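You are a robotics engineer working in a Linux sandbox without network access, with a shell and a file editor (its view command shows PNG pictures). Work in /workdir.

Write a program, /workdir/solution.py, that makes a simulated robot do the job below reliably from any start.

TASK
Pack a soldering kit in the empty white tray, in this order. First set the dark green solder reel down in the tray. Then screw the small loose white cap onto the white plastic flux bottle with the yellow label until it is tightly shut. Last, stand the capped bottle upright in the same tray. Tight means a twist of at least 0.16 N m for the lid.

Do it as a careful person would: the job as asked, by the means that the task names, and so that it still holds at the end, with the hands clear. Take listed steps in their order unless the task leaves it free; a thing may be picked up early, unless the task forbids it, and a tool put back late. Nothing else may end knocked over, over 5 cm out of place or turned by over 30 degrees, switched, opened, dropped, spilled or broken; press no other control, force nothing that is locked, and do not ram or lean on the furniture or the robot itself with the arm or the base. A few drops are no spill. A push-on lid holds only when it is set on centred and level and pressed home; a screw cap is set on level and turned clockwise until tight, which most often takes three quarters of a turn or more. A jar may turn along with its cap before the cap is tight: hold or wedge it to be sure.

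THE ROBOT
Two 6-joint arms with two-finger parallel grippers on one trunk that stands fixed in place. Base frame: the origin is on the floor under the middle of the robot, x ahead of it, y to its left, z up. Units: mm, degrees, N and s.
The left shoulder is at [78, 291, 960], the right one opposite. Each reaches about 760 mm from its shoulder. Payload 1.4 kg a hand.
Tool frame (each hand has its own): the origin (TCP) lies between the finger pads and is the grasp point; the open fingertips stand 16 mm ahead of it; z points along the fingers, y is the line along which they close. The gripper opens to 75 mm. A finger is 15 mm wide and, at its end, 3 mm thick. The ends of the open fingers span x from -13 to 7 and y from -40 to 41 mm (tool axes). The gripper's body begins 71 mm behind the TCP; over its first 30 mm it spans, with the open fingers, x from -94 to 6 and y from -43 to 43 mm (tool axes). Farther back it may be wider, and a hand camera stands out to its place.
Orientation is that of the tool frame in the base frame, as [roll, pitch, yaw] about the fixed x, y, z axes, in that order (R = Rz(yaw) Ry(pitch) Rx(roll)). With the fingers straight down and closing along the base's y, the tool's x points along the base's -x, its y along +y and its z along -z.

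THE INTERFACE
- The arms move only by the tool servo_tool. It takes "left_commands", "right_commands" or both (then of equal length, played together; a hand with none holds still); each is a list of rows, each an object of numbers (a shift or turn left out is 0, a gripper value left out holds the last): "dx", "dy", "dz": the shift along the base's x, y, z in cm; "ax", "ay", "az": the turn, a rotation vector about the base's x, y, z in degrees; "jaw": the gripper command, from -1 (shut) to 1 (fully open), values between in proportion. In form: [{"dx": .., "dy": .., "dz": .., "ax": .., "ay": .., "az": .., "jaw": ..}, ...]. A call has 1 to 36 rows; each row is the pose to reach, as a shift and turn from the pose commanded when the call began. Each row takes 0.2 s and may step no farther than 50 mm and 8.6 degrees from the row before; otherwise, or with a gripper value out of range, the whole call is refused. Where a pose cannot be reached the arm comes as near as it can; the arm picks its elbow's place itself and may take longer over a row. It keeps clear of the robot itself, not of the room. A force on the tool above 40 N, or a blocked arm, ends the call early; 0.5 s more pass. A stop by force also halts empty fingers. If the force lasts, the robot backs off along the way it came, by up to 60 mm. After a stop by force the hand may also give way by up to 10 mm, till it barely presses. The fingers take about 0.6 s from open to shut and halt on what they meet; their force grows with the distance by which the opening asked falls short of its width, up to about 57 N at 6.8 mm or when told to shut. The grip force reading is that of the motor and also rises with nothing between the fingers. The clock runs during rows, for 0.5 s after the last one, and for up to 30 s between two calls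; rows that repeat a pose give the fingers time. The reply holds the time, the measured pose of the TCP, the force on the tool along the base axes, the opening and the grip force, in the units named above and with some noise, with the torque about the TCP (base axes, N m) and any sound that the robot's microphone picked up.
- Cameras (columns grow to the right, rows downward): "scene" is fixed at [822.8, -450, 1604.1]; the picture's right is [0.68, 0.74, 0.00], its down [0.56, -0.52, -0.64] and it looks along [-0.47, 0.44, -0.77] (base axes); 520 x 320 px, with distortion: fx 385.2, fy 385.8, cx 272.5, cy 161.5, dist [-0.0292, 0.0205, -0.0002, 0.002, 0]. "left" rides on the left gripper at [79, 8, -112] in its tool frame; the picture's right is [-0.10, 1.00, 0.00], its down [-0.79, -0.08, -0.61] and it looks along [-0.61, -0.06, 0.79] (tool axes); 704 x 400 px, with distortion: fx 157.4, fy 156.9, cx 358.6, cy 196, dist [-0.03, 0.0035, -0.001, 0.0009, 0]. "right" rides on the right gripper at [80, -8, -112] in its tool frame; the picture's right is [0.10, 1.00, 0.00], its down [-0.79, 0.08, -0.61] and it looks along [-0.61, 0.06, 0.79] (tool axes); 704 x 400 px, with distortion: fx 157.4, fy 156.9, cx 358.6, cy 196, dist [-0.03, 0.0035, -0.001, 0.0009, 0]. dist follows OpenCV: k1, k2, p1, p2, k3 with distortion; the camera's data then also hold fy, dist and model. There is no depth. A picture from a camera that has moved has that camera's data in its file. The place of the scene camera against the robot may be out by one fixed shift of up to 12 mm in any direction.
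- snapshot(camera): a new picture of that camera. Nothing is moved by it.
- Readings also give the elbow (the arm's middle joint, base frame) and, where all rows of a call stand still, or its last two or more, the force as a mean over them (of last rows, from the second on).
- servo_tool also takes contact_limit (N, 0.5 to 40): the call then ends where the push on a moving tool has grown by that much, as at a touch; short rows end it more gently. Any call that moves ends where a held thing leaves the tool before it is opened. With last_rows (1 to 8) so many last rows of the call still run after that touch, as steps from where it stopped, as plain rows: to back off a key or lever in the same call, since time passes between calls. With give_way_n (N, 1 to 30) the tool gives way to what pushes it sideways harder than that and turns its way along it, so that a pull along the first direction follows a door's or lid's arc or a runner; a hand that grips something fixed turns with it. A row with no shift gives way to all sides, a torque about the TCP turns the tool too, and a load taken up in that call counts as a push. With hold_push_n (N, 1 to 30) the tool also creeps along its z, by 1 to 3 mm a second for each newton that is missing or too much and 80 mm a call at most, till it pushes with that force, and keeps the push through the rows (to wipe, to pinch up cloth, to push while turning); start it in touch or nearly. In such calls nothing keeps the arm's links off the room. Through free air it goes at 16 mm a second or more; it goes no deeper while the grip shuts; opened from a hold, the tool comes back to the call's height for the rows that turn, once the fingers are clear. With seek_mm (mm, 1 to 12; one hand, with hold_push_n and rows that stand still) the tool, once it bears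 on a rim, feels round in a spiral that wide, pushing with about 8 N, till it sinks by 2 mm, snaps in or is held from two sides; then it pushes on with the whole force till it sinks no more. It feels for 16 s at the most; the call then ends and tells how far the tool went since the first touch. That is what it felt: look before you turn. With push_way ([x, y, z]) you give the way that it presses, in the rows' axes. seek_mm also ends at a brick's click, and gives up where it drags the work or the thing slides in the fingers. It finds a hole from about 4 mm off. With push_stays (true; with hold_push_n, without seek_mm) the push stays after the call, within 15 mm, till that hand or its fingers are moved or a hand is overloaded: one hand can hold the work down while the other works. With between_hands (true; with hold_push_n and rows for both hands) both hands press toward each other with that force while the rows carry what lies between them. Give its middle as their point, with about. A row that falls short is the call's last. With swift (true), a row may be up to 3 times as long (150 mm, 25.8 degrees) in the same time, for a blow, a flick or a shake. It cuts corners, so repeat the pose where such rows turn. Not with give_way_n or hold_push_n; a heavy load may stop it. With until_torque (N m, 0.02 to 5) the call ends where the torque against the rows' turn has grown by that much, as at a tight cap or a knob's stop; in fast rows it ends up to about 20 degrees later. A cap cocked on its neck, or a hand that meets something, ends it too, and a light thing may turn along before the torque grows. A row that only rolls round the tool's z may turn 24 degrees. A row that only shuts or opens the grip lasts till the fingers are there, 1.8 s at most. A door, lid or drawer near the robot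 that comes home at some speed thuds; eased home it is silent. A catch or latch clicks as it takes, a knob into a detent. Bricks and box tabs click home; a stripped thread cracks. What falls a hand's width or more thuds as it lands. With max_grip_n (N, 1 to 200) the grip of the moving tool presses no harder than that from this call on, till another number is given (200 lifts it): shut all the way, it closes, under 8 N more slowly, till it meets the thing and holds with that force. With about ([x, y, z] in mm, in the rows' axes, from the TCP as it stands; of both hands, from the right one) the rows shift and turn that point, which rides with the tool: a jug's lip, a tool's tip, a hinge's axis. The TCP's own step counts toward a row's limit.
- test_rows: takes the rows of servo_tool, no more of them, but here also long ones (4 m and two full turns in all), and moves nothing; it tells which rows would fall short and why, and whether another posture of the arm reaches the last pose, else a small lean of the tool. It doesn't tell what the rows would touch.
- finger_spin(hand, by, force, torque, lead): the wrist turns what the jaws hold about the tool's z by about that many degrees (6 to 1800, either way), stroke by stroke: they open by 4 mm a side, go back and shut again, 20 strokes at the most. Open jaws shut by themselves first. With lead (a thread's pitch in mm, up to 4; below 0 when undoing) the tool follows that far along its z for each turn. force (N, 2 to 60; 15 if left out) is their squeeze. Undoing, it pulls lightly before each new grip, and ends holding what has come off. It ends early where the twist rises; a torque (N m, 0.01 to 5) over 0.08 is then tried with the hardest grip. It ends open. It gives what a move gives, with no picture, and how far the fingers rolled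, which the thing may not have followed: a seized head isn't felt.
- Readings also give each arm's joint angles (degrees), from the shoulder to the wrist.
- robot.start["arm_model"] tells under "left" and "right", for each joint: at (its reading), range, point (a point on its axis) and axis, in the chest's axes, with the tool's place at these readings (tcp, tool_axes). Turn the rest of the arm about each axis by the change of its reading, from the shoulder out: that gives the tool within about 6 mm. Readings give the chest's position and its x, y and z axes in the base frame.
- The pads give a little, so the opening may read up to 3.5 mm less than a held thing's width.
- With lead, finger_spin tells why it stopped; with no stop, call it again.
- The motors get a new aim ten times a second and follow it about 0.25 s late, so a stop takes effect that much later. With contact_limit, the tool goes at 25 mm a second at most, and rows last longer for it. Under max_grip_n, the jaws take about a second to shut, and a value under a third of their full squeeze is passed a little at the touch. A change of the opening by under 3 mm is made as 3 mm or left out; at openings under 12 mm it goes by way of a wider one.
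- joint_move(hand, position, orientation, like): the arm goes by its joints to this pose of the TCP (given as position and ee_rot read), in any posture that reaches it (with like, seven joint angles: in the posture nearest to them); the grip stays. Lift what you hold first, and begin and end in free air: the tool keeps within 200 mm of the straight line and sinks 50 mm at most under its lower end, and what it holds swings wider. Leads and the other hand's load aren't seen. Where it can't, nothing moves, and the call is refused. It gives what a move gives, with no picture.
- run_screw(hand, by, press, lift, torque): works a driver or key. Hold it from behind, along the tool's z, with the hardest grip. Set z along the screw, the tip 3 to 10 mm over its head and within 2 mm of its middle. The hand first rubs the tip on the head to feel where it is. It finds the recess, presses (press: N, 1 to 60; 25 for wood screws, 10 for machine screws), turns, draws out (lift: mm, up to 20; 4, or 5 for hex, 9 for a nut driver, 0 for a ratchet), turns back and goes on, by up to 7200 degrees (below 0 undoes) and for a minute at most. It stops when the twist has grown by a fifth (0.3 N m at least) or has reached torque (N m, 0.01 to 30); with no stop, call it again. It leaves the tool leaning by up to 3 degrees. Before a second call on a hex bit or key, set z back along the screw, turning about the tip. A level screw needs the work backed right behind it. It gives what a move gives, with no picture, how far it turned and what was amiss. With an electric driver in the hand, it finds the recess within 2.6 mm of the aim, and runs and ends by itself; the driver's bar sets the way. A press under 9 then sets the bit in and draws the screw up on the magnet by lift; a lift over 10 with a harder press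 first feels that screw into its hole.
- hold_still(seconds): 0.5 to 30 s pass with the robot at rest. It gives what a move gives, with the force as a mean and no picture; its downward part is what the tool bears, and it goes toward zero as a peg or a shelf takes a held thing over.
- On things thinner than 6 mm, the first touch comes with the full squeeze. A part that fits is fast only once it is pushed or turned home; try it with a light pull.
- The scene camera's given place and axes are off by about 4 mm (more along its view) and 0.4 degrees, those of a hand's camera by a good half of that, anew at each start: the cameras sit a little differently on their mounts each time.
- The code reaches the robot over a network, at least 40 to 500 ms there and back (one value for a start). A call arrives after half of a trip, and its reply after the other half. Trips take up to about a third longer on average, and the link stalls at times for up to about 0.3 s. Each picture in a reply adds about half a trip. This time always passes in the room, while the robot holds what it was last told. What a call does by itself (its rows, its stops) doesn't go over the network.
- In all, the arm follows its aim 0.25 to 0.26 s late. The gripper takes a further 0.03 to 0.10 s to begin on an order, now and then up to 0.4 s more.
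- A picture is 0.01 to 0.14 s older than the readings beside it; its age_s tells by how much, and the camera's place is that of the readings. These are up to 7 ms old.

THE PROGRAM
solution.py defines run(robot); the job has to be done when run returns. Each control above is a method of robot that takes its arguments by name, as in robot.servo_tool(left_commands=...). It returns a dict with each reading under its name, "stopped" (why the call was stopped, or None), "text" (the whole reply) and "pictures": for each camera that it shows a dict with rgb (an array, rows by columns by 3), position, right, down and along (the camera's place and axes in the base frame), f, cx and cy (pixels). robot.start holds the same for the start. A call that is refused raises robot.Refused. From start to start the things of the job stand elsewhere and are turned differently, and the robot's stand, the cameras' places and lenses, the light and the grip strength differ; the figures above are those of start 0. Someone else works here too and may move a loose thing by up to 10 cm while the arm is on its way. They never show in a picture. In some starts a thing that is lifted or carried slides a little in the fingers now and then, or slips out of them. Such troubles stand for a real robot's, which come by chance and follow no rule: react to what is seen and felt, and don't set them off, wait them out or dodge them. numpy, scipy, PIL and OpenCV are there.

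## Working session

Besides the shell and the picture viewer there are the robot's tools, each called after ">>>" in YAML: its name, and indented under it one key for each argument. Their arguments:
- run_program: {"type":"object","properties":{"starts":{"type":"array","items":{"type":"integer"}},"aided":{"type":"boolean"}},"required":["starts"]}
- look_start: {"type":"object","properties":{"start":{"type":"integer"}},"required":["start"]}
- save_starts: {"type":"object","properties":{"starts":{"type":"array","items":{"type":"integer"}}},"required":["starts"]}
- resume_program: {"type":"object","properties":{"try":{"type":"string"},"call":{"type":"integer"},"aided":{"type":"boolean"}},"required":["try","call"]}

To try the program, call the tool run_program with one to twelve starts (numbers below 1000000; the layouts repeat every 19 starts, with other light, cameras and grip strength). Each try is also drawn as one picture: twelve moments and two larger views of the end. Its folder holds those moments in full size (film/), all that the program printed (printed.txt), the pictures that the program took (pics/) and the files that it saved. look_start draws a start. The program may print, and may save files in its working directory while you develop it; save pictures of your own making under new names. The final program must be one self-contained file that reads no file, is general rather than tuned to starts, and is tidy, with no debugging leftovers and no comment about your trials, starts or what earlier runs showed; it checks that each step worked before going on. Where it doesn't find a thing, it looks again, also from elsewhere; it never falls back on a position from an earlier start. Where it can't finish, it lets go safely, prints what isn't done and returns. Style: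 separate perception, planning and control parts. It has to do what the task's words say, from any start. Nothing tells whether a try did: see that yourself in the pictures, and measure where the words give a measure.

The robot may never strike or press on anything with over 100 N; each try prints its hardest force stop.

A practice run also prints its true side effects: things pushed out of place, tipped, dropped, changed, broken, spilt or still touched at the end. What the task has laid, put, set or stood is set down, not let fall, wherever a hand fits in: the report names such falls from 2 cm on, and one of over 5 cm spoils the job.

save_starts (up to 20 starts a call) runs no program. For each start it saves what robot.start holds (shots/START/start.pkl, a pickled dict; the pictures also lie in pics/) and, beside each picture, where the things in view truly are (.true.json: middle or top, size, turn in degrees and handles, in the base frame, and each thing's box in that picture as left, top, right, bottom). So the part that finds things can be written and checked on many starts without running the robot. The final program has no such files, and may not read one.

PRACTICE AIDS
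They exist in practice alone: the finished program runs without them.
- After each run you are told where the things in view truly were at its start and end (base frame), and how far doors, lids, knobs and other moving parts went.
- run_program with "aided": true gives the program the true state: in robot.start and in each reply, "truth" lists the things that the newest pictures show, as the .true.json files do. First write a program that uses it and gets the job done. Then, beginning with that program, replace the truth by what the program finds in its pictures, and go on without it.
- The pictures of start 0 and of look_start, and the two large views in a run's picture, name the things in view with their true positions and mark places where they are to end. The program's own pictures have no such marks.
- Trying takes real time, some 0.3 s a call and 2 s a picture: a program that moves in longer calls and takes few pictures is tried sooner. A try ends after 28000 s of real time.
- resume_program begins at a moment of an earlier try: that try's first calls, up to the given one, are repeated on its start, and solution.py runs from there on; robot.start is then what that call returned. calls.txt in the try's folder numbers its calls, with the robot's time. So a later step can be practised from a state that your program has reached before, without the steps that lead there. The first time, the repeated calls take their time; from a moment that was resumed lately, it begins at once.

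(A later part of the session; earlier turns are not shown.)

```bash
cd /workdir && cat src/p1_perception.py
```

```text
# ======================================================================================
# Perception
# ======================================================================================


class View:
    """A picture with the lens and the pose of its camera."""

    def __init__(self, picture):
        self.rgb = np.ascontiguousarray(picture["rgb"], np.uint8)
        axes = np.array([picture["right"], picture["down"], picture["along"]], float).T
        self.pose = Pose(np.array(picture["position"], float), Rotation.from_matrix(axes).as_matrix())
        self.focal = np.array([picture["f"], picture.get("fy", picture["f"])], float)
        self.centre = np.array([picture["cx"], picture["cy"]], float)
        self.lens = np.array(picture.get("dist", np.zeros(5)), float)
        self.clear = np.zeros(self.rgb.shape[:2], np.uint8)
        self.clear[2:-2, 2:-2] = 1
        self.colour = self._balanced_colour()

    def _balanced_colour(self):
        """Brightness, greenness and yellowness of each pixel, with the bench's colour cast taken out."""
        rgb = self.rgb.astype(np.float32)
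        grid = bench_grid(12.0, BENCH_Z)
        bench = self.sample(rgb, self.project(grid))[self.sees(grid)]
        bench = bench[(bench.min(1) > 20) & (bench.max(1) < 245)]
        if len(bench) > 100:
            rgb = rgb / np.median(bench / bench.mean(1, keepdims=True), axis=0).astype(np.float32)
        return rgb @ np.float32([[1 / 3, -0.5, 0.5], [1 / 3, 1.0, 0.5], [1 / 3, -0.5, -1.0]])

    def project(self, points):
        local = self.pose.inward(points)
        depth = np.maximum(local[..., 2], 1.0)
        x, y = np.clip(local[..., 0] / depth, -4, 4), np.clip(local[..., 1] / depth, -4, 4)
        k1, k2, p1, p2, k3 = self.lens
        r2 = x * x + y * y
        gain = 1 + r2 * (k1 + r2 * (k2 + r2 * k3))
        bent = np.stack([x * gain + 2 * p1 * x * y + p2 * (r2 + 2 * x * x),
                         y * gain + 2 * p2 * x * y + p1 * (r2 + 2 * y * y)], -1)
        return bent * self.focal + self.centre

    @staticmethod
    def sample(image, pixels, interpolation=cv2.INTER_LINEAR):
        flat = np.clip(pixels, -9, 9999).astype(np.float32).reshape(-1, 2)
        count = len(flat)
        flat = np.vstack([flat, np.zeros((1000 - count % 1000, 2), np.float32)]).reshape(-1, 1000, 2)
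        values = cv2.remap(image, flat, None, interpolation)
        return values.reshape(-1, *image.shape[2:])[:count].reshape(pixels.shape[:-1] + image.shape[2:])

    def sees(self, points):
        ahead = unit(self.pose.inward(points))[..., 2] > 0.3
        return ahead & (self.sample(self.clear, self.project(points), cv2.INTER_NEAREST) > 0)

    def colour_at(self, points):
        return self.sample(self.colour, self.project(points))

    def without(self, bodies):
        """The same view, less what lies behind the convex bodies around these sets of points."""
        view = copy(self)
        view.clear = self.clear.copy()
        for points in bodies:
            points = points[self.pose.inward(points)[:, 2] > 5.0]
            if len(points) > 2:
                hull = cv2.convexHull(np.int32(np.round(self.project(points))))
                cv2.fillConvexPoly(view.clear, hull, 0)
                cv2.polylines(view.clear, [hull], True, 0, 3)
        return view


def bench_grid(step, height):
    xs, ys = np.meshgrid(np.arange(*WORK_X, step), np.arange(*WORK_Y, step), indexing="ij")
    return np.stack([xs, ys, np.full(xs.shape, height)], -1)


# ---- The camera's true orientation, from the level and plumb edges of the room -------


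def straight_edges(view):
    """The ends of the picture's straight edges as rays in the camera's frame, and their lengths in pixels."""
    zoom, border = 1.5, np.array([30, 15])
    lens = np.array([[view.focal[0], 0, view.centre[0]], [0, view.focal[1], view.centre[1]], [0, 0, 1]])
    ideal = lens.copy()
    ideal[:2, 2] += border
    ideal[:2] *= zoom
    size = tuple(int(v) for v in (np.array(view.rgb.shape[1::-1]) + 2 * border) * zoom)
    maps = cv2.initUndistortRectifyMap(lens, view.lens, None, ideal, size, cv2.CV_32FC1)
    grey = np.uint8(255 * (cv2.cvtColor(view.rgb, cv2.COLOR_RGB2GRAY) / 255) ** 0.6)
    straight = cv2.remap(grey, *maps, cv2.INTER_CUBIC, borderMode=cv2.BORDER_REPLICATE)
    clear = cv2.remap(cv2.erode(view.clear, np.ones((5, 5), np.uint8)), *maps, cv2.INTER_NEAREST)
    found = cv2.createLineSegmentDetector(cv2.LSD_REFINE_STD, 0.6).detect(straight)[0]
    ends = np.zeros((0, 2, 2)) if found is None else found.reshape(-1, 2, 2)
    lengths = np.linalg.norm(ends[:, 0] - ends[:, 1], axis=1) / zoom
    keep = lengths > 12
    for share in (0.1, 0.5, 0.9):
        keep &= view.sample(clear, ends[:, 0] * share + ends[:, 1] * (1 - share), cv2.INTER_NEAREST) > 0
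    rays = np.concatenate([ends[keep], np.ones((keep.sum(), 2, 1))], -1) @ np.linalg.inv(ideal).T
    return rays, lengths[keep]


def room_turn(view, span):
    """The turn, within span, that makes the camera see the room's edges along the base's axes.

    Returns its rotation vector and covariance, or None if the picture shows too few such edges.
    """
    rays, lengths = straight_edges(view)
    if len(rays) < 12:
        return None

    def misses(vectors):
        """For each edge and axis, by how many pixels the edge's ends miss that direction."""
        directions = turn(vectors) @ view.pose.axes
        lines = np.cross(rays.mean(1)[:, None], directions[..., None, :, :])
        across = np.einsum("...nkj,nj->...nk", lines, rays[:, 0])
        return view.focal[0] * across / np.linalg.norm(lines[..., :2], axis=-1)

    steps = np.linspace(-span, span, 2 * int(np.ceil(span / 2)) + 1)
    trials = box(steps, steps, steps)
    slant = np.degrees(np.abs(misses(trials)).min(-1) / (lengths / 2))
    best = None
    for vector in trials[np.argsort(-np.exp(-(slant / 1.5) ** 2) @ lengths)[:4]]:
        for tolerance in (1.5, 1.0, 0.7, 0.5, 0.3, 0.3, 0.2, 0.2):
            table = misses(vector + np.vstack([np.zeros(3), 0.01 * np.eye(3)]))
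            table = table[:, np.arange(len(rays)), np.abs(table[0]).argmin(1)]
            miss, slope = table[0], (table[1:] - table[0]).T / 0.01
            noise = np.hypot(0.12, np.radians(tolerance) * lengths / 2)
            weight = (noise * (1 + (miss / noise) ** 2)) ** -2
            spread = np.linalg.inv(slope.T @ (slope * weight[:, None]) + np.eye(3) / 25)
            vector = vector - spread @ slope.T @ (weight * miss)
        support = np.exp(-(miss / noise / 1.5) ** 2) @ lengths
        if best is None or support > best[0]:
            best = support, vector, spread
    support, vector, spread = best
    if support < 700 or np.abs(vector).max() > span + 2:
        return None
    return vector, spread


# ---- Outlines of the things, and fitting them to a picture ---------------------------


def silhouette(view, points, behind=()):
    """Points and tangents along the outline of a convex body, less what other convex bodies cover."""
    pixels = view.project(points)
    order = cv2.convexHull(np.float32(pixels), returnPoints=False)[:, 0]
    order = np.append(order, order[0])
    run = np.append(0, np.cumsum(np.linalg.norm(np.diff(pixels[order], axis=0), axis=1)))
    stations = np.linspace(0, run[-1], int(np.clip(run[-1] / 2, 24, 160)), endpoint=False)
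    side = np.clip(np.searchsorted(run, stations, "right") - 1, 0, len(order) - 2)
    share = (stations - run[side]) / np.maximum(run[side + 1] - run[side], 1e-9)
    along = points[order[side + 1]] - points[order[side]]
    return uncovered(view, (points[order[side]] + share[:, None] * along, unit(along)), behind)


def circle(view, pose, radius, height):
    scale = np.linalg.norm(np.diff(view.project(pose.outward([[0, 0, height], [radius, 0, height]])), axis=0))
    local = rings([(radius, height)], int(np.clip(3 * scale, 24, 96)))
    return pose.outward(local), unit(np.cross(UP, local)) @ pose.axes.T


def uncovered(view, edge, bodies):
    points, tangents = edge
    keep = np.ones(len(points), bool)
    for body in bodies:
        hull = cv2.convexHull(np.float32(view.project(body)))
        keep &= np.array([cv2.pointPolygonTest(hull, pixel, True) < -1.0 for pixel in view.project(points).tolist()])
    return points[keep], tangents[keep]


def facing(view, pose, edge, sign=1):
    """The part of a circle on a round thing that faces the camera, or with sign -1 faces away."""
    points, tangents = edge
    keep = sign * np.sum(np.cross(tangents, pose.axes[:, 2]) * unit(view.pose.at - points), 1) > 0.08
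    return points[keep], tangents[keep]


def tray_edges(view, pose):
    rim, foot = (box((-x, x), (-y, y), (z,)) for x, y, z in ((*TRAY_HALF, TRAY.height), (*(TRAY_HALF - TRAY_TAPER), 0)))
    points, tangents = silhouette(view, pose.outward(np.vstack([rim, foot])))
    keep = (np.max(TRAY_HALF - np.abs(pose.inward(points)[:, :2]), axis=1) > 18) & (np.abs(tangents[:, 2]) < 0.1)
    return [(points[keep], tangents[keep])]


def reel_edges(view, pose):
    return [circle(view, pose, REEL.radius, REEL.height)]


def cap_edges(view, pose):
    return [circle(view, pose, CAP.radius, CAP.height)]


def flask_edges(view, pose, top):
    """The bottle's body with its label, under the round shape top."""
    flask, collar, top = (pose.outward(rings(part)) for part in (BOTTLE_BODY, BOTTLE_COLLAR, top))
    label = [uncovered(view, facing(view, pose, circle(view, pose, *edge)), (top, collar)) for edge in BOTTLE_LABEL]
    return [silhouette(view, flask, (top, collar)), silhouette(view, top, (collar,))] + label


def bottle_edges(view, pose):
    return flask_edges(view, pose, BOTTLE_NECK) + [facing(view, pose, circle(view, pose, *BOTTLE_MOUTH))]


def capped_edges(view, pose):
    return flask_edges(view, pose, ((CAP.radius, CAP_SEAT), (CAP.radius, CAPPED.height)))


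@dataclass
class Sighting:
    """A thing as one picture shows it. The pose is that of the middle of its foot."""
    pose: Pose
    spread: np.ndarray  # covariance of its place
    support: float  # share of the visible outline that lies on edges of the picture
    visible: float  # share of the outline that is in sight


def edge_profiles(view, edges_of, pose, reach, turns):
    """Edge strength across each visible point of the outline, and how those points move with the pose."""
    points, tangents = (np.vstack(part) for part in zip(*edges_of(view, pose)))
    seen = view.sees(points)
    points, tangents = points[seen], tangents[seen]
    pixels = view.project(points)
    along = unit(view.project(points + 0.5 * tangents) - pixels)
    normals = np.c_[-along[:, 1], along[:, 0]]
    offsets = np.arange(-reach - 0.5, reach + 0.51, 0.25)
    lines = pixels[:, None] + offsets[:, None] * normals[:, None]
    colours = np.mean([view.sample(view.colour, lines + side * along[:, None], cv2.INTER_CUBIC)
                       for side in (-0.7, 0.0, 0.7)], axis=0)
    strength = np.linalg.norm((colours[:, 4:] - colours[:, :-4]) * [1.0, 1.5, 0.7], axis=-1)
    motions = list(np.eye(3)) + [np.radians(np.cross(axis, points - pose.at)) for axis in turns]
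    slopes = np.stack([np.sum((view.project(points + 0.1 * m) - pixels) * normals, 1) / 0.1 for m in motions], 1)
    return strength, offsets[2:-2], slopes, seen.mean() if len(seen) else 0.0


def fit_outline(view, edges_of, pose, doubt, height_doubt, turns=()):
    """Moves a thing, from a guess good to about doubt, till its outline lies on the picture's edges.

    Its height is trusted to height_doubt. It may also turn about the axes in turns.
    """
    guess = pose.at
    turns = np.reshape(turns, (-1, 3))

    def moved(step):
        return Pose(pose.at + step[:3], turn(step[3:] @ turns) @ pose.axes)

    ray = unit(pose.at - view.pose.at)
    scale = view.focal[0] / max(view.pose.inward(pose.at)[2], 40.0)
    reach = float(np.ceil(np.clip(1.5 * (doubt + height_doubt / 2) * scale, 3, 16)))
    strength, offsets, slopes, visible = edge_profiles(view, edges_of, pose, reach, turns)
    if len(strength) < 12:
        return None
    across = np.linspace(-doubt, doubt, 2 * int(np.clip(doubt * scale * 1.5, 3, 8)) + 1)
    deep = np.linspace(-2, 2, 7) * height_doubt / max(abs(ray[2]), 0.4)
    sideways = unit(np.cross(ray, [0.3, 0.9, 0.1]))
    trials = np.array(list(product(across, across, deep, *[(-3.0, 0.0, 3.0)] * len(turns))))
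    trials[:, :3] = trials[:, :3] @ np.array([sideways, np.cross(ray, sideways), ray])
    index = np.clip(np.rint((trials @ slopes.T - offsets[0]) / 0.25).astype(int), 0, len(offsets) - 1)
    pose = moved(trials[np.sqrt(strength)[np.arange(len(strength)), index].sum(1).argmax()])

    for reach, tolerance in ((2.5, 1.0), (1.5, 0.6), (1.5, 0.4), (1.5, 0.4)):
        strength, offsets, slopes, visible = edge_profiles(view, edges_of, pose, reach, turns)
        if len(strength) < 12:
            return None
        peak = strength.argmax(1)
        inner = np.clip(peak, 1, len(offsets) - 2)
        before, top, after = (strength[np.arange(len(peak)), inner + k] for k in (-1, 0, 1))
        shift = offsets[inner] + 0.125 * np.clip((before - after) / np.minimum(before - 2 * top + after, -1e-6), -2, 2)
        trust = (peak == inner) * np.clip((top - 2.0) / 6.0, 0, 1)
        prior = np.diag([1e-3, 1e-3, 0.5 / height_doubt ** 2] + [1e-2] * len(turns))
        pull = prior[:, 2] * (guess[2] - pose.at[2])
        step = np.zeros(slopes.shape[1])
        for _ in range(5):
            weight = trust / (1 + ((shift - slopes @ step) / tolerance) ** 2)
            normal = slopes.T @ (slopes * weight[:, None])
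            step = np.linalg.solve(normal + prior, slopes.T @ (weight * shift) + pull)
        pose = moved(step)
    support = np.mean((trust > 0.3) & (np.abs(shift - slopes @ step) < 0.7))
    spread = np.linalg.inv(normal / max(weight.sum(), 1.0) + 1e-6 * np.eye(len(step)))[:3, :3] * 0.15 ** 2
    return Sighting(pose, spread, float(support), float(visible))


# ---- Finding the things on the bench -------------------------------------------------


def peaks(score, grid, floor, count=4):
    """The best places of a score over the bench, best first."""
    rows, columns = np.nonzero((score == maximum_filter(score, 9)) & (score > floor))
    return [(rows[k], columns[k], np.append(grid[rows[k], columns[k], :2], BENCH_Z))
            for k in np.argsort(-score[rows, columns])[:count]]


class TopView:
    """A picture laid out flat, as it would be if all that it shows lay at one height."""

    def __init__(self, view, height, step):
        self.grid = bench_grid(step, height)
        self.seen = np.float32(view.sees(self.grid))
        self.bright, self.green, self.yellow = np.moveaxis(view.colour_at(self.grid), -1, 0)
        self.step = step

    def offsets(self, reach):
        line = np.arange(-int(reach / self.step), int(reach / self.step) + 1) * self.step
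        return np.meshgrid(line, line, indexing="ij")

    def mean(self, layer, window, least=0.5):
        """Mean of a layer over a window around each place; nan where too little of it is in sight."""
        window = np.float32(window / window.sum())
        total, seen = (cv2.filter2D(np.float32(image), -1, window, borderType=cv2.BORDER_CONSTANT)
                       for image in (layer * self.seen, self.seen))
        return np.where(seen > least, total / np.maximum(seen, least), np.nan)


def tray_guesses(view):
    """An evenly bright rectangle with darker bench along its sides."""
    top = TopView(view, BENCH_Z + TRAY.height / 2, 5.0)
    light = np.log(top.bright + 20) - 3 * (np.abs(top.yellow) + np.abs(top.green)) / (top.bright + 20)
    x, y = top.offsets(170)
    yaws, scores = np.arange(0, 180, 6), []
    for yaw in yaws:
        local = np.stack([x, y], -1) @ turn(yaw * UP)[:2, :2]
        outside = np.max(np.abs(local) - TRAY_HALF, axis=-1)
        border = (outside > 5) & (outside < 25)
        scores.append(top.mean(light, outside < -5) - top.mean(np.minimum(light, np.log(140)), border, 0.35))
    scores = np.nan_to_num(scores)
    return [Pose(at, turn(yaws[scores[:, i, j].argmax()] * UP)) for i, j, at in peaks(scores.max(0), top.grid, 0.2, 5)]


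def reel_guesses(view):
    """A green ring around a white label."""
    top = TopView(view, BENCH_Z + REEL.height, 3.0)
    radius = np.hypot(*top.offsets(40))
    rim = (radius > 21) & (radius < 29)
    green = top.mean(np.clip(top.green / (top.bright + 15), -0.1, 0.18), rim)
    label = top.mean(np.log(top.bright + 10), radius < 11) - top.mean(np.log(top.bright + 10), rim)
    return [Pose(at) for _, _, at in peaks(np.nan_to_num(np.maximum(green, 0) * np.clip(label, 0, 1.2)), top.grid, 0.025)]


def cap_guesses(view):
    """A small colourless disc that is brighter than what lies around it."""
    top = TopView(view, BENCH_Z + CAP.height, 2.5)
    x, y = top.offsets(24)
    radius = np.hypot(x, y)
    light = np.log(top.bright + 20)
    tint = (np.abs(top.yellow) + np.abs(top.green)) / (top.bright + 20)
    around = [top.mean(light, (radius > 17) & (radius < 23) & (x * dx + y * dy > 0.7 * radius), 0.3)
              for dx, dy in rings([(1, 0)], 8)[:, :2]]
    around = np.sort(np.nan_to_num(around, nan=9.0), axis=0)[:6].mean(0)
    score = top.mean(light - 2 * tint, radius < 11, 0.7) - around
    return [Pose(at) for _, _, at in peaks(np.nan_to_num(score), top.grid, 0.1, 8)]


def bottle_guesses(view):
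    """A yellow band with a colourless, light body over it."""
    grid = bench_grid(6.0, BENCH_Z)
    toward = unit((view.pose.at - grid) * [1, 1, 0])
    wall = np.stack([grid + BOTTLE.radius * toward @ turn(angle * UP) for angle in (-50, -20, 20, 50)])

    def band(heights):
        points = np.concatenate([wall + height * UP for height in heights])
        bright, green, yellow = np.moveaxis(view.colour_at(points), -1, 0)
        seen = view.sees(points)
        tint = np.clip((yellow - np.abs(green - yellow / 3)) / (bright + 15), 0, 0.5)
        return [(layer * seen).sum(0) / np.maximum(seen.sum(0), len(points) / 2) for layer in (tint, bright)]

    (label, label_bright), (body, body_bright) = band((14, 25, 36)), band((54, 66, 78))
    score = (label - body) * np.clip(body_bright / (label_bright + 1), 0, 1)
    return [Pose(at) for _, _, at in peaks(score, grid, 0.12)]




def front_edge(view):
    """The x at which the dark bench begins, seen from its far side; None if that edge doesn't show."""
    top = TopView(view, BENCH_Z, 4.0)
    light = np.where(top.seen > 0, np.log(top.bright + 20), np.nan)[:, np.abs(top.grid[0, :, 1]) < 300]
    falls = np.mean(np.nan_to_num(light[:-4] - light[4:]) > 0.3, axis=1)
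    rows = np.nonzero(falls > max(0.25, 0.8 * falls.max()))[0]
    return float(top.grid[rows[:4] + 2, 0, 0].mean()) if len(rows) else None


EDGES = {TRAY: tray_edges, REEL: reel_edges, CAP: cap_edges, BOTTLE: bottle_edges, CAPPED: capped_edges}
GUESSES = {TRAY: tray_guesses, REEL: reel_guesses, CAP: cap_guesses, BOTTLE: bottle_guesses, CAPPED: bottle_guesses}
SUPPORT = {TRAY: 0.7, REEL: 0.7, CAP: 0.9, BOTTLE: 0.55, CAPPED: 0.5}


def sight(view, kind, pose, doubt, height_doubt, turns=()):
    """The thing as the view shows it near a pose; None if it isn't there."""
    sighting = fit_outline(view, EDGES[kind], pose, doubt, height_doubt, [UP] if kind is TRAY else turns)
    if sighting and sighting.support > SUPPORT[kind] and sighting.visible > 0.35:
        return sighting
    return None


def search(view, kind, height_doubt):
    """All that the view shows of this kind, the clearest first."""
    found = [sight(view, kind, guess, 10.0 if kind is TRAY else 6.0, height_doubt) for guess in GUESSES[kind](view)]
    return sorted((s for s in found if s and s.visible > 0.6), key=lambda s: -s.support * s.visible)
```

```bash
cd /workdir && cat src/p2_model.py
```

```text
# ======================================================================================
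# The arms' geometry, and its calibration from the hand cameras
# ======================================================================================

JOINTS = [0, 1, 3, 4, 5, 6]  # the readings list a seventh joint that doesn't move


def read_pose(reply, side):
    axes = Rotation.from_euler("xyz", reply[f"{side}_ee_rot"], degrees=True).as_matrix()
    return Pose(np.array(reply[f"{side}_position"], float), axes)


class Kinematics:
    def __init__(self, start, side):
        model = start["arm_model"][side]
        chest = Pose(np.array(start["chest position"], float), Rotation.from_matrix(np.transpose(start["chest axes"])).as_matrix())
        self.home = np.array(model["at"], float)[JOINTS]
        self.limits = np.array(model["range"], float)[JOINTS].T
        self.points = chest.outward(np.array(model["point"])[JOINTS])
        self.axes = unit(np.array(model["axis"])[JOINTS]) @ chest.axes.T
        self.tool = chest * Pose(np.array(model["tcp"], float), Rotation.from_matrix(np.transpose(model["tool_axes"])).as_matrix())
        self.base = self.points[0]

    def chain(self, joints):
        """The tool's pose, and the Jacobian of its place and orientation."""
        link, axes, points = Pose(np.zeros(3)), [], []
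        for rotation, point, axis in zip(turn(self.axes * (joints - self.home)[:, None]), self.points, self.axes):
            axes.append(link.axes @ axis)
            points.append(link.outward(point))
            link = link * Pose(point - rotation @ point, rotation)
        tool = link * self.tool
        return tool, np.hstack([np.radians(np.cross(axes, tool.at - np.array(points))), axes]).T

    def forward(self, joints):
        return self.chain(joints)[0]

    def inverse(self, pose, seed):
        """The joint angles for a pose, ignoring their limits; None if it is out of reach."""
        joints = np.array(seed, float)
        for _ in range(20):
            tool, jacobian = self.chain(joints)
            error = np.r_[pose.at - tool.at, turn_vector(pose.axes @ tool.axes.T)]
            if np.abs(error).max() < 0.01:
                return joints
            step = np.linalg.solve(jacobian.T @ jacobian + 1e-3 * np.eye(6), jacobian.T @ error)
            joints += step * min(1.0, 25.0 / np.abs(step).max())
            joints[2] = max(joints[2], 18.0)  # keeps the elbow up
        return None

    def slack(self, joints):
        """How far the joint nearest to its limit is from it."""
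        return float(np.min([joints - self.limits[0], self.limits[1] - joints]))


class Calibration:
    """A Kalman filter for the offsets of an arm's joint readings and of its camera's mount.

    The room's edges give the camera's orientation; things that stand on the bench give its place.
    """

    def __init__(self, kinematics, mount):
        self.kinematics, self.mount = kinematics, mount
        self.state = np.zeros(9)
        self.spread = np.diag([2.0] * 6 + [1.5] * 3) ** 2
        self.landmarks = {}

    @property
    def offsets(self):
        return self.state[:6]

    @property
    def true_mount(self):
        return self.mount.shifted(self.state[6:9])

    def camera(self, joints):
        """The camera's pose at these readings, and its Jacobian by the state."""
        tool, jacobian = self.kinematics.chain(joints + self.offsets)
        camera = tool * self.true_mount
        slopes = np.zeros((6, len(self.state)))
        slopes[:, :6] = jacobian
        slopes[:3, :6] += np.radians(np.cross(jacobian[3:].T, camera.at - tool.at)).T
        slopes[:3, 6:9] = tool.axes
        return camera, slopes

    def doubt(self, joints):
        """Standard errors of the camera's place and orientation."""
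        slopes = self.camera(joints)[1]
        return np.sqrt(np.diag(slopes @ self.spread @ slopes.T))

    def _update(self, error, slopes, noise):
        total = np.linalg.inv(slopes @ self.spread @ slopes.T + noise)
        if error @ total @ error > 25:
            return False
        gain = self.spread @ slopes.T @ total
        self.state = self.state + gain @ error
        self.spread = self.spread - gain @ slopes @ self.spread
        return True

    def add_orientation(self, joints, axes, spread):
        camera, slopes = self.camera(joints)
        return self._update(turn_vector(axes @ camera.axes.T), slopes[3:], 4 * spread + 0.25 ** 2 * np.eye(3))

    def add_landmark(self, joints, name, from_camera, spread, height):
        """Takes in where a thing whose foot is at a known height was seen, relative to the camera."""
        if name not in self.landmarks:
            self.landmarks[name] = len(self.state)
            self.state = np.append(self.state, [0.0, 0.0])
            self.spread = np.pad(self.spread, (0, 2))
            self.forget(name)
        k = self.landmarks[name]
        noise = 2 * spread + np.eye(3) * (1.0 + (0.004 * np.linalg.norm(from_camera)) ** 2)
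        for _ in range(2):
            camera, slopes = self.camera(joints)
            slopes[:2, k:k + 2] = -np.eye(2)
            if self._update(np.append(self.state[k:k + 2], height) - camera.at - from_camera, slopes[:3], noise):
                return
            self.forget(name)

    def forget(self, name):
        """For a thing that has been moved."""
        if name in self.landmarks:
            k = self.landmarks[name]
            self.spread[k:k + 2, :] = self.spread[:, k:k + 2] = 0.0
            self.spread[k:k + 2, k:k + 2] = 1000.0 ** 2 * np.eye(2)


class Tracker:
    """Keeps the places of the things up to date from the three cameras."""

    def __init__(self, robot, arms):
        self.robot, self.arms = robot, arms
        self.kinds = [TRAY, BOTTLE, REEL, CAP]
        self.places = {}

    def floor(self, at):
        tray = self.places.get(TRAY)
        return BENCH_Z + TRAY_FLOOR * bool(tray and np.all(np.abs(tray.inward(at)[:2]) < TRAY_HALF))

    def note(self, kind, at=None):
        """Records that the robot has stood a thing somewhere, or else that its place is not known."""
        self.places.pop(kind, None)
        if at is not None:
            self.places[kind] = Pose(np.append(at[:2], self.floor(at)))
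        for arm in self.arms:
            arm.calibration.forget(kind)

    def view(self, arm=None, picture=None):
        """A new picture from a hand or else from the scene camera, with the camera's true pose."""
        camera = arm.side if arm else "scene"
        view = View(picture or self.robot.snapshot(camera=camera)["pictures"][camera])
        if arm:
            arm.read_camera(view.pose)
            view.pose = arm.calibration.camera(arm.joints)[0]
        view = view.without(each.pose.outward(part) for each in self.arms for part in hand_parts(each.opening))
        found = room_turn(view, min(9.0, 1.0 + 3 * arm.calibration.doubt(arm.joints)[3:].max()) if arm else 1.0)
        if found:
            axes = turn(found[0]) @ view.pose.axes
            if not arm:
                view.pose = Pose(view.pose.at, axes)
            elif arm.calibration.add_orientation(arm.joints, axes, found[1]):
                view.pose = Pose(arm.calibration.camera(arm.joints)[0].at, axes)
        return view

    def _unobstructed(self, view, kind):
        """The view without the things that may cover this one."""
        others = [(other, place) for other, place in self.places.items() if other not in (kind, TRAY)]
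        others += [(arm.load.kind, arm.pose * arm.load.pose) for arm in self.arms if arm.load]
        if kind in self.places and kind is not TRAY:
            depth = level_distance(view.pose.at, self.places[kind].at)
            others = [(other, place) for other, place in others
                      if place.at[2] > BENCH_Z + 10 or level_distance(view.pose.at, place.at) < depth]
        return view.without(place.outward(body(other)) for other, place in others)

    def update(self, view, kind, arm=None):
        """Finds a thing where it was, or else near there. Returns whether the view shows it."""
        doubt = arm.calibration.doubt(arm.joints)[:3] if arm else np.array([6.0, 6.0, 6.0])
        view, known = self._unobstructed(view, kind), self.places.get(kind)
        sighting = known and sight(view, kind, known, 5 + 1.5 * doubt[:2].max(), 1.5 + doubt[2])
        if not sighting:
            found = [s for s in search(view, kind, 2 + doubt[2]) if not known or level_distance(s.pose.at, known.at) < 140]
            if not found:
                return False
            sighting = found[0]
        at = sighting.pose.at
        floor = BENCH_Z if kind is TRAY else self.floor(at)
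        if arm and kind is not TRAY:
            arm.calibration.add_landmark(arm.joints, kind, at - view.pose.at, sighting.spread, floor)
            at = at - view.pose.at + arm.calibration.camera(arm.joints)[0].at
        at = at + sighting.spread[:, 2] / (sighting.spread[2, 2] + 2.0) * (floor - at[2])
        self.places[kind] = Pose(np.append(at[:2], floor), sighting.pose.axes)
        return True

    def look(self, arm=None, picture=None):
        """Takes a picture and learns from it all that it shows. Returns the kinds that were seen."""
        view = self.view(arm, picture)
        held = [each.load.kind for each in self.arms if each.load]
        seen = [kind for kind in self.kinds if kind not in held and self.update(view, kind, arm)]
        if arm and arm.load:
            sighting = sight(view, arm.load.kind, arm.pose * arm.load.pose, 6.0, 6.0, [arm.pose.axes[:, 1]])
            if sighting:
                arm.load.pose = arm.calibration.true_mount * view.pose.inverse() * sighting.pose
                seen.append(arm.load.kind)
        return seen
```

```bash
cd /workdir && cat src/p3_planning.py src/p4_control.py
```

```text
# ======================================================================================
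# Planning
# ======================================================================================

STROKE = (85.0, -35.0)  # a screwing stroke, as headings of the left hand from its arm's own
LAST_TWIST = (30.0, -30.0)  # the tightening stroke, as headings from that of the holding hand
CAP_HOVER = 20.0  # the cap over the bottle's mouth, when it is lined up
HOLD_LIFT = 30.0  # raised so far, the bottle has room for both hands
HOLD_TILT, HOLD_HEIGHT, HOLD_SHORT, HOLD_RUN = 77.0, 57.0, 4.0, 55.0


@dataclass
class Load:
    """A thing in a hand, with its pose in the tool's frame and the place where it was taken up."""
    kind: Kind
    pose: Pose
    origin: np.ndarray

    @property
    def tilt(self):
        """The tilt of the hand at which the thing is upright."""
        return float(np.degrees(np.arctan2(-self.pose.axes[0, 2], -self.pose.axes[2, 2])))

    def hand_for(self, at, azimuth):
        """The pose of the hand that holds the thing upright with its foot at a place."""
        pose = hand_pose(at, azimuth, self.tilt)
        return pose.shifted(-pose.axes @ self.pose.at)


def hand_pose(at, azimuth, tilt):
    """Fingers closing level, tilted from straight down toward an azimuth."""
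    return Pose(np.array(at, float), turn(azimuth * UP) @ turn([0, -tilt, 0]) @ np.diag([-1.0, 1.0, -1.0]))


def azimuth_of(pose):
    return heading(np.cross(pose.axes[:, 1], UP))


def grip_on(kind, tilt, height, at):
    """A thing as it lies in the hand when gripped so."""
    return Load(kind, hand_pose(height * UP, 0, tilt).inverse(), at)


def between(start, goal, step, turn_step=6.0):
    """Poses along the straight way from start to goal, without start."""
    shift, vector = goal.at - start.at, turn_vector(goal.axes @ start.axes.T)
    count = int(max(1, np.ceil(np.linalg.norm(shift) / step), np.ceil(np.linalg.norm(vector) / turn_step)))
    return [Pose(start.at + share * shift, turn(share * vector) @ start.axes) for share in np.arange(1, count + 1) / count]


def hand_points(opening, load=None):
    """Points all over the hand, its camera and its load, in the tool's frame."""
    camera = [box((74, 102), (-20, 20), (-107, -135)), np.array([[-14, 0, -120], [74, 0, -120]])]
    wrist = [box((-140, -14), (-30, 30), (-136, -200))]
    shares = np.linspace(0, 1, 6)[:, None]
    points = [a + shares * (b - a) for part in hand_parts(opening) + camera + wrist for a, b in combinations(part, 2)]
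    return np.unique(np.vstack(points + ([load.pose.outward(body(load.kind))] if load else [])), axis=0)


class Obstacles:
    """What a hand has to keep clear of: the things on the bench, and the other hand."""

    def __init__(self, places, leave_out=(), other_arm=None):
        self.places = {kind: place for kind, place in places.items() if kind not in leave_out}
        self.hand = other_arm and cKDTree(other_arm.pose.outward(hand_points(other_arm.opening, other_arm.load)))

    def gap(self, points):
        gaps = [100.0]
        for kind, place in self.places.items():
            local = place.inward(points)
            if kind is TRAY:
                beside = np.abs(np.max(np.abs(local[:, :2]) - TRAY_HALF, axis=1) + TRAY_TAPER / 2) - TRAY_TAPER / 2
            else:
                narrow = kind in (BOTTLE, CAPPED) and local[:, 2] > BOTTLE_BODY[-1][1]
                beside = np.hypot(local[:, 0], local[:, 1]) - np.where(narrow, CAP.radius, kind.radius)
            gaps.append(np.maximum(beside, local[:, 2] - kind.height).min())
        if self.hand:
            gaps.append(self.hand.query(points, distance_upper_bound=60.0)[0].min() - 5.0)
        return float(min(gaps))

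    def room(self, points):
        """Like gap, but also to the bench and to the equipment at its back."""
        equipment = np.maximum(EQUIPMENT_X - points[:, 0], points[:, 2] - EQUIPMENT_Z)
        return min(self.gap(points), points[:, 2].min() - BENCH_Z, equipment.min())


def route(arm, goal, obstacles):
    """True joint angles along a way to a pose that keeps clear of everything."""
    kinematics, points = arm.kinematics, hand_points(arm.opening, arm.load)
    start, end = arm.true_joints, arm.solve(goal)
    if end is None:
        raise Setback(f"the {arm.side} hand can't reach its goal")
    ends = [(pose.at, obstacles.room(pose.outward(points))) for pose in (arm.pose, goal)]

    def clear(joints):
        pose = kinematics.forward(joints)
        need = min(25.0, *(room + 0.2 * np.linalg.norm(pose.at - at) for at, room in ends)) - 3.0
        return obstacles.room(pose.outward(points)) > need

    detours = np.random.default_rng(0).normal([0, -12, 0, 0, 0, 0], [8, 10, 14, 14, 5, 10], (150, 6))
    detours = detours[np.argsort(np.linalg.norm(detours * [1, 1, 0.7, 0.4, 0.3, 0.2], axis=1))]
    low, high = kinematics.limits + arm.calibration.offsets + [[4.0], [-4.0]]
    ways = ([np.clip(joints + detour, low, high) for joints in stations]
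            for detour in detours for stations in ([(start + end) / 2], [start], [end], [start, end]))
    for vias in chain([[]], ways):
        corners = [start, *vias, end]
        path = [joints for a, b in zip(corners, corners[1:])
                for joints in np.linspace(a, b, 2 + int(np.abs((b - a) / [3, 3, 3, 5, 5, 5]).max()))[1:]]
        if all(clear(joints) for joints in path):
            return path
    raise Setback(f"no clear way for the {arm.side} hand")


def hover_rise(load):
    """How far over its grip the hand has its fingertips clear of the thing's top."""
    return load.kind.height + 14.0 + FINGER_AHEAD - (load.hand_for(np.zeros(3), 0.0).at[2])


def grip_azimuth(arm, load, at, obstacles, slack=2.5):
    """The best heading of the hand for taking a thing at a place or leaving it there; None if there is none."""
    options, points = [], hand_points(JAW_OPEN if load.kind is not CAP else 50.0)
    for swing in (0, 20, -20, 40, -40, 60, -60, 80, -80, 100, -100):
        pose = load.hand_for(at, arm.heading_to(at) + swing)
        gap = obstacles.gap(pose.outward(points))
        if gap > 7.0:
            options.append((abs(swing) / 5 - min(gap, 25.0), swing, pose))
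    for _, swing, pose in sorted(options, key=lambda option: option[0]):
        if all(arm.reaches(pose.shifted(rise * UP), slack) for rise in (0.0, hover_rise(load))):
            return arm.heading_to(at) + swing
    return None


def plan_transfer(arms, kind, spots, places):
    """The arm and the grip with which a thing can be taken to one of the spots; None if there is none."""
    at, obstacles = places[kind].at, Obstacles(places, [kind])
    for arm in sorted(arms, key=lambda each: level_distance(each.kinematics.base, at)):
        for tilt, height in kind.grips:
            load = grip_on(kind, tilt, height, at)
            azimuth = grip_azimuth(arm, load, at, obstacles)
            if azimuth is not None and any(grip_azimuth(arm, load, spot, obstacles, 4.0) is not None for spot in spots):
                return arm, load, azimuth
    return None


def carry_height(arm, goal, obstacles):
    """The lowest rise over its goal at which a load gets there upright and clear of everything."""
    points = hand_points(arm.opening, arm.load)
    for rise in (20.0, 45.0, 65.0, 150.0):
        end = goal.shifted(rise * UP)
        path = between(arm.pose.shifted((end.at[2] - arm.pose.at[2]) * UP), end, 15.0)
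        gaps = [obstacles.gap(pose.outward(points)) for pose in path]
        if min(gaps) > 10.0 and all(arm.reaches(pose, 1.0) for pose in path[::4]):
            return rise
    raise Setback(f"no clear way for the {arm.load.kind.name}")


def tray_spots(kind, places):
    """Places for a thing in the tray, best first. The reel leaves the half on the bottle's side free."""
    tray = places[TRAY]
    if kind is REEL:
        spots = tray.outward([[x, y, TRAY_FLOOR] for x in (0, -15, 15) for y in (-48, 48)])
        return sorted(spots[:2], key=lambda spot: spot[1]) + list(spots[2:])
    spots = tray.outward(box(np.linspace(-30, 30, 5), np.linspace(-60, 60, 13), (TRAY_FLOOR,)))
    obstacles = Obstacles(places, [kind])
    gaps = np.array([obstacles.gap(spot + body(kind)) for spot in spots])
    return [spots[k] for k in np.argsort(-gaps)[:6] if gaps[k] > 8.0]


def bench_spots(kind, near, places, edge):
    """Free places on the bench for a thing, those nearest to a point first."""
    spots = box(np.arange(edge + 50.0, EQUIPMENT_X - 60.0, 10.0), np.arange(-400.0, 401.0, 10.0), (BENCH_Z,))
    free = np.ones(len(spots), bool)
    for other, place in places.items():
        if other is TRAY:
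            free &= np.max(np.abs(place.inward(spots)[:, :2]) - TRAY_HALF, axis=1) > kind.radius + 25.0
        elif other is not kind:
            free &= np.linalg.norm(spots - place.at, axis=1) > kind.radius + other.radius + 45.0
    return sorted(spots[free], key=lambda spot: level_distance(spot, near))


def hold_pose(bottle, azimuth, back=0.0):
    """The holding hand at the body of a bottle whose foot is at a place, or drawn back from there."""
    return hand_pose(bottle + HOLD_HEIGHT * UP - (HOLD_SHORT + back) * turn(azimuth * UP)[:, 0], azimuth, HOLD_TILT)


def plan_capping(left, right, at, places, slack):
    """The heading of the holding hand, if a bottle that stands at a place can be capped there; else None."""
    cap, own = grip_on(CAP, *CAP.grips[0], at), left.heading_to(at)
    screwing = [(CAP_SEAT, own + swing) for swing in (*STROKE, 0.0)] + [(BOTTLE.height + CAP_HOVER, own + STROKE[0])]
    if not all(left.reaches(cap.hand_for(at + height * UP, azimuth), slack) for height, azimuth in screwing):
        return None
    obstacles, points = Obstacles(places, [BOTTLE, CAPPED, CAP]), hand_points(JAW_OPEN)
    raised = at + HOLD_LIFT * UP
    for swing in (0, -12, 12, -24, -36, -48):
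        azimuth = right.heading_to(at) + swing
        holding = [hold_pose(raised, azimuth, back) for back in (0.0, HOLD_RUN / 2, HOLD_RUN)]
        twisting = [cap.hand_for(raised + CAP_SEAT * UP, azimuth + twist) for twist in LAST_TWIST]
        if (all(obstacles.gap(pose.outward(points)) > 8.0 + 2 * slack and right.reaches(pose, slack) for pose in holding)
                and all(left.reaches(pose, slack) for pose in twisting)):
            return azimuth
    return None


# ======================================================================================
# Control
# ======================================================================================

STICTION = np.array([0.15, 0.75, 0.45, 0.25, 0.25, 0.25])  # by how much each joint trails its command
STIFFNESS = np.array([80.0, 80.0, 80.0, 10.0, 10.0, 10.0])  # N m per radian
ROWS_PER_CALL = 36


class Arm:
    """Moves one hand by true poses: makes up for the joints' offsets, sag and stiction."""

    def __init__(self, robot, side):
        self.robot, self.side = robot, side
        self.kinematics = Kinematics(robot.start, side)
        mount = read_pose(robot.start, side).inverse() * View(robot.start["pictures"][side]).pose
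        self.calibration = Calibration(self.kinematics, mount)
        self.sag = np.zeros(6)
        self.push, self.planned = 0.0, None
        self.load = None
        self.read(robot.start)
        self.aim = self.joints.copy()

    def read(self, reply):
        self.joints = np.array(reply[f"{self.side}_joint angles"], float)[JOINTS]
        self._refine(read_pose(reply, self.side))
        self.opening = reply[f"{self.side}_grip_width"]
        self.twist = reply[f"{self.side}_moment"][2]
        self.reply = reply

    def read_camera(self, camera):
        self._refine(camera * self.calibration.mount.inverse())

    def _refine(self, tool):
        """Takes the joint angles from a reading of the tool's pose, which is the finer one."""
        joints = self.kinematics.inverse(tool, self.joints)
        if joints is not None and np.abs(joints - self.joints).max() < 2.0:
            self.joints = joints

    @property
    def true_joints(self):
        return self.joints + self.calibration.offsets

    @property
    def pose(self):
        return self.kinematics.forward(self.true_joints)

    def heading_to(self, at):
        return heading(at - self.kinematics.base)

    def solve(self, pose):
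        return self.kinematics.inverse(pose, [self.heading_to(pose.at), 40.0, 85.0, 30.0, 90.0, 0.0])

    def reaches(self, pose, slack):
        joints = self.solve(pose)
        return joints is not None and self.kinematics.slack(joints - self.calibration.offsets) > slack

    def _send(self, aims, opening=None, **options):
        origin, rows = self.kinematics.forward(self.aim), []
        for aim in aims:
            pose = self.kinematics.forward(aim)
            values = np.r_[(pose.at - origin.at) / 10, turn_vector(pose.axes @ origin.axes.T)]
            rows.append(dict(zip(("dx", "dy", "dz", "ax", "ay", "az"), np.round(values, 4).tolist())))
            if opening is not None:
                rows[-1]["jaw"] = 2 * opening / JAW_OPEN - 1
        self.read(self.robot.servo_tool(**{f"{self.side}_commands": rows}, **options))
        self.aim = aims[-1]
        if self.reply["stopped"] or "out of reach" in self.reply["text"]:
            self.aim, self.push = self.joints + self.sag, 0.0
            raise Setback(f"the {self.side} arm was stopped: {self.reply['stopped'] or 'out of reach'}")

    def run(self, path, push=0.0):
        """Runs through true joint angles, one set to a row, while the downward push goes over to the given one."""
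        joints, lead = self.joints, np.clip(self.aim - self.sag - self.joints, -STICTION, STICTION)
        if self.push:
            joints, lead = self.planned
        aims, last = [], self.aim
        for true_joints, force in zip(path, np.linspace(self.push, push, len(path) + 1)[1:]):
            following = true_joints - self.calibration.offsets
            lead = np.clip(lead + 12 * STICTION * (following - joints), -STICTION, STICTION)
            joints = following
            torques = -force * np.degrees(self.kinematics.chain(true_joints)[1][2]) / 1000
            aim = np.clip(joints + self.sag + lead + np.degrees(torques / STIFFNESS), *self.kinematics.limits)
            rows = len(between(self.kinematics.forward(last), self.kinematics.forward(aim), 42.0, 7.5))
            aims += list(np.linspace(last, aim, rows + 1)[1:])
            last = aim
        self.push, self.planned = push, (joints, lead)
        for first in range(0, len(aims), ROWS_PER_CALL):
            self._send(aims[first:first + ROWS_PER_CALL])
        if self.load and self.opening < self.load_width - 6.0:
            raise Setback(f"the {self.load.kind.name} has slipped out of the {self.side} hand")

    def follow(self, poses, push=0.0):
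        path = [self.true_joints]
        for pose in poses:
            path.append(self.kinematics.inverse(pose, path[-1]))
            if path[-1] is None:
                raise Setback(f"the {self.side} hand can't reach its goal")
        self.run(path[1:], push)

    def move(self, goal, step=20.0):
        self.follow(between(self.pose, goal, step))

    def settle(self, goal, tolerance=1.2, step=20.0):
        """Moves to a pose in free air and corrects till it is within tolerance."""
        for _ in range(5):
            miss = max(np.linalg.norm(goal.at - self.pose.at), 2 * np.linalg.norm(turn_vector(goal.axes @ self.pose.axes.T)))
            if miss < tolerance:
                return
            self.move(goal, step)
            trail = self.aim - self.joints - self.sag
            self.sag += 0.7 * (trail - np.clip(trail, -STICTION, STICTION))
        if np.linalg.norm(goal.at - self.pose.at) > 4.0 + tolerance:
            raise Setback(f"something is in the way of the {self.side} hand")

    def open(self, opening=JAW_OPEN):
        self.load = None
        self._send([self.aim] * 3, opening)

    def close_on(self, kind):
        """Grips, and checks that what is between the fingers is as wide as a thing of this kind."""
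        self._send([self.aim] * 3, 0.0, max_grip_n=kind.squeeze)
        self.load_width = self.opening
        if not -5.0 < self.opening - 2 * kind.radius < 3.0:
            raise Setback(f"the {self.side} hand has missed the {kind.name}")
```

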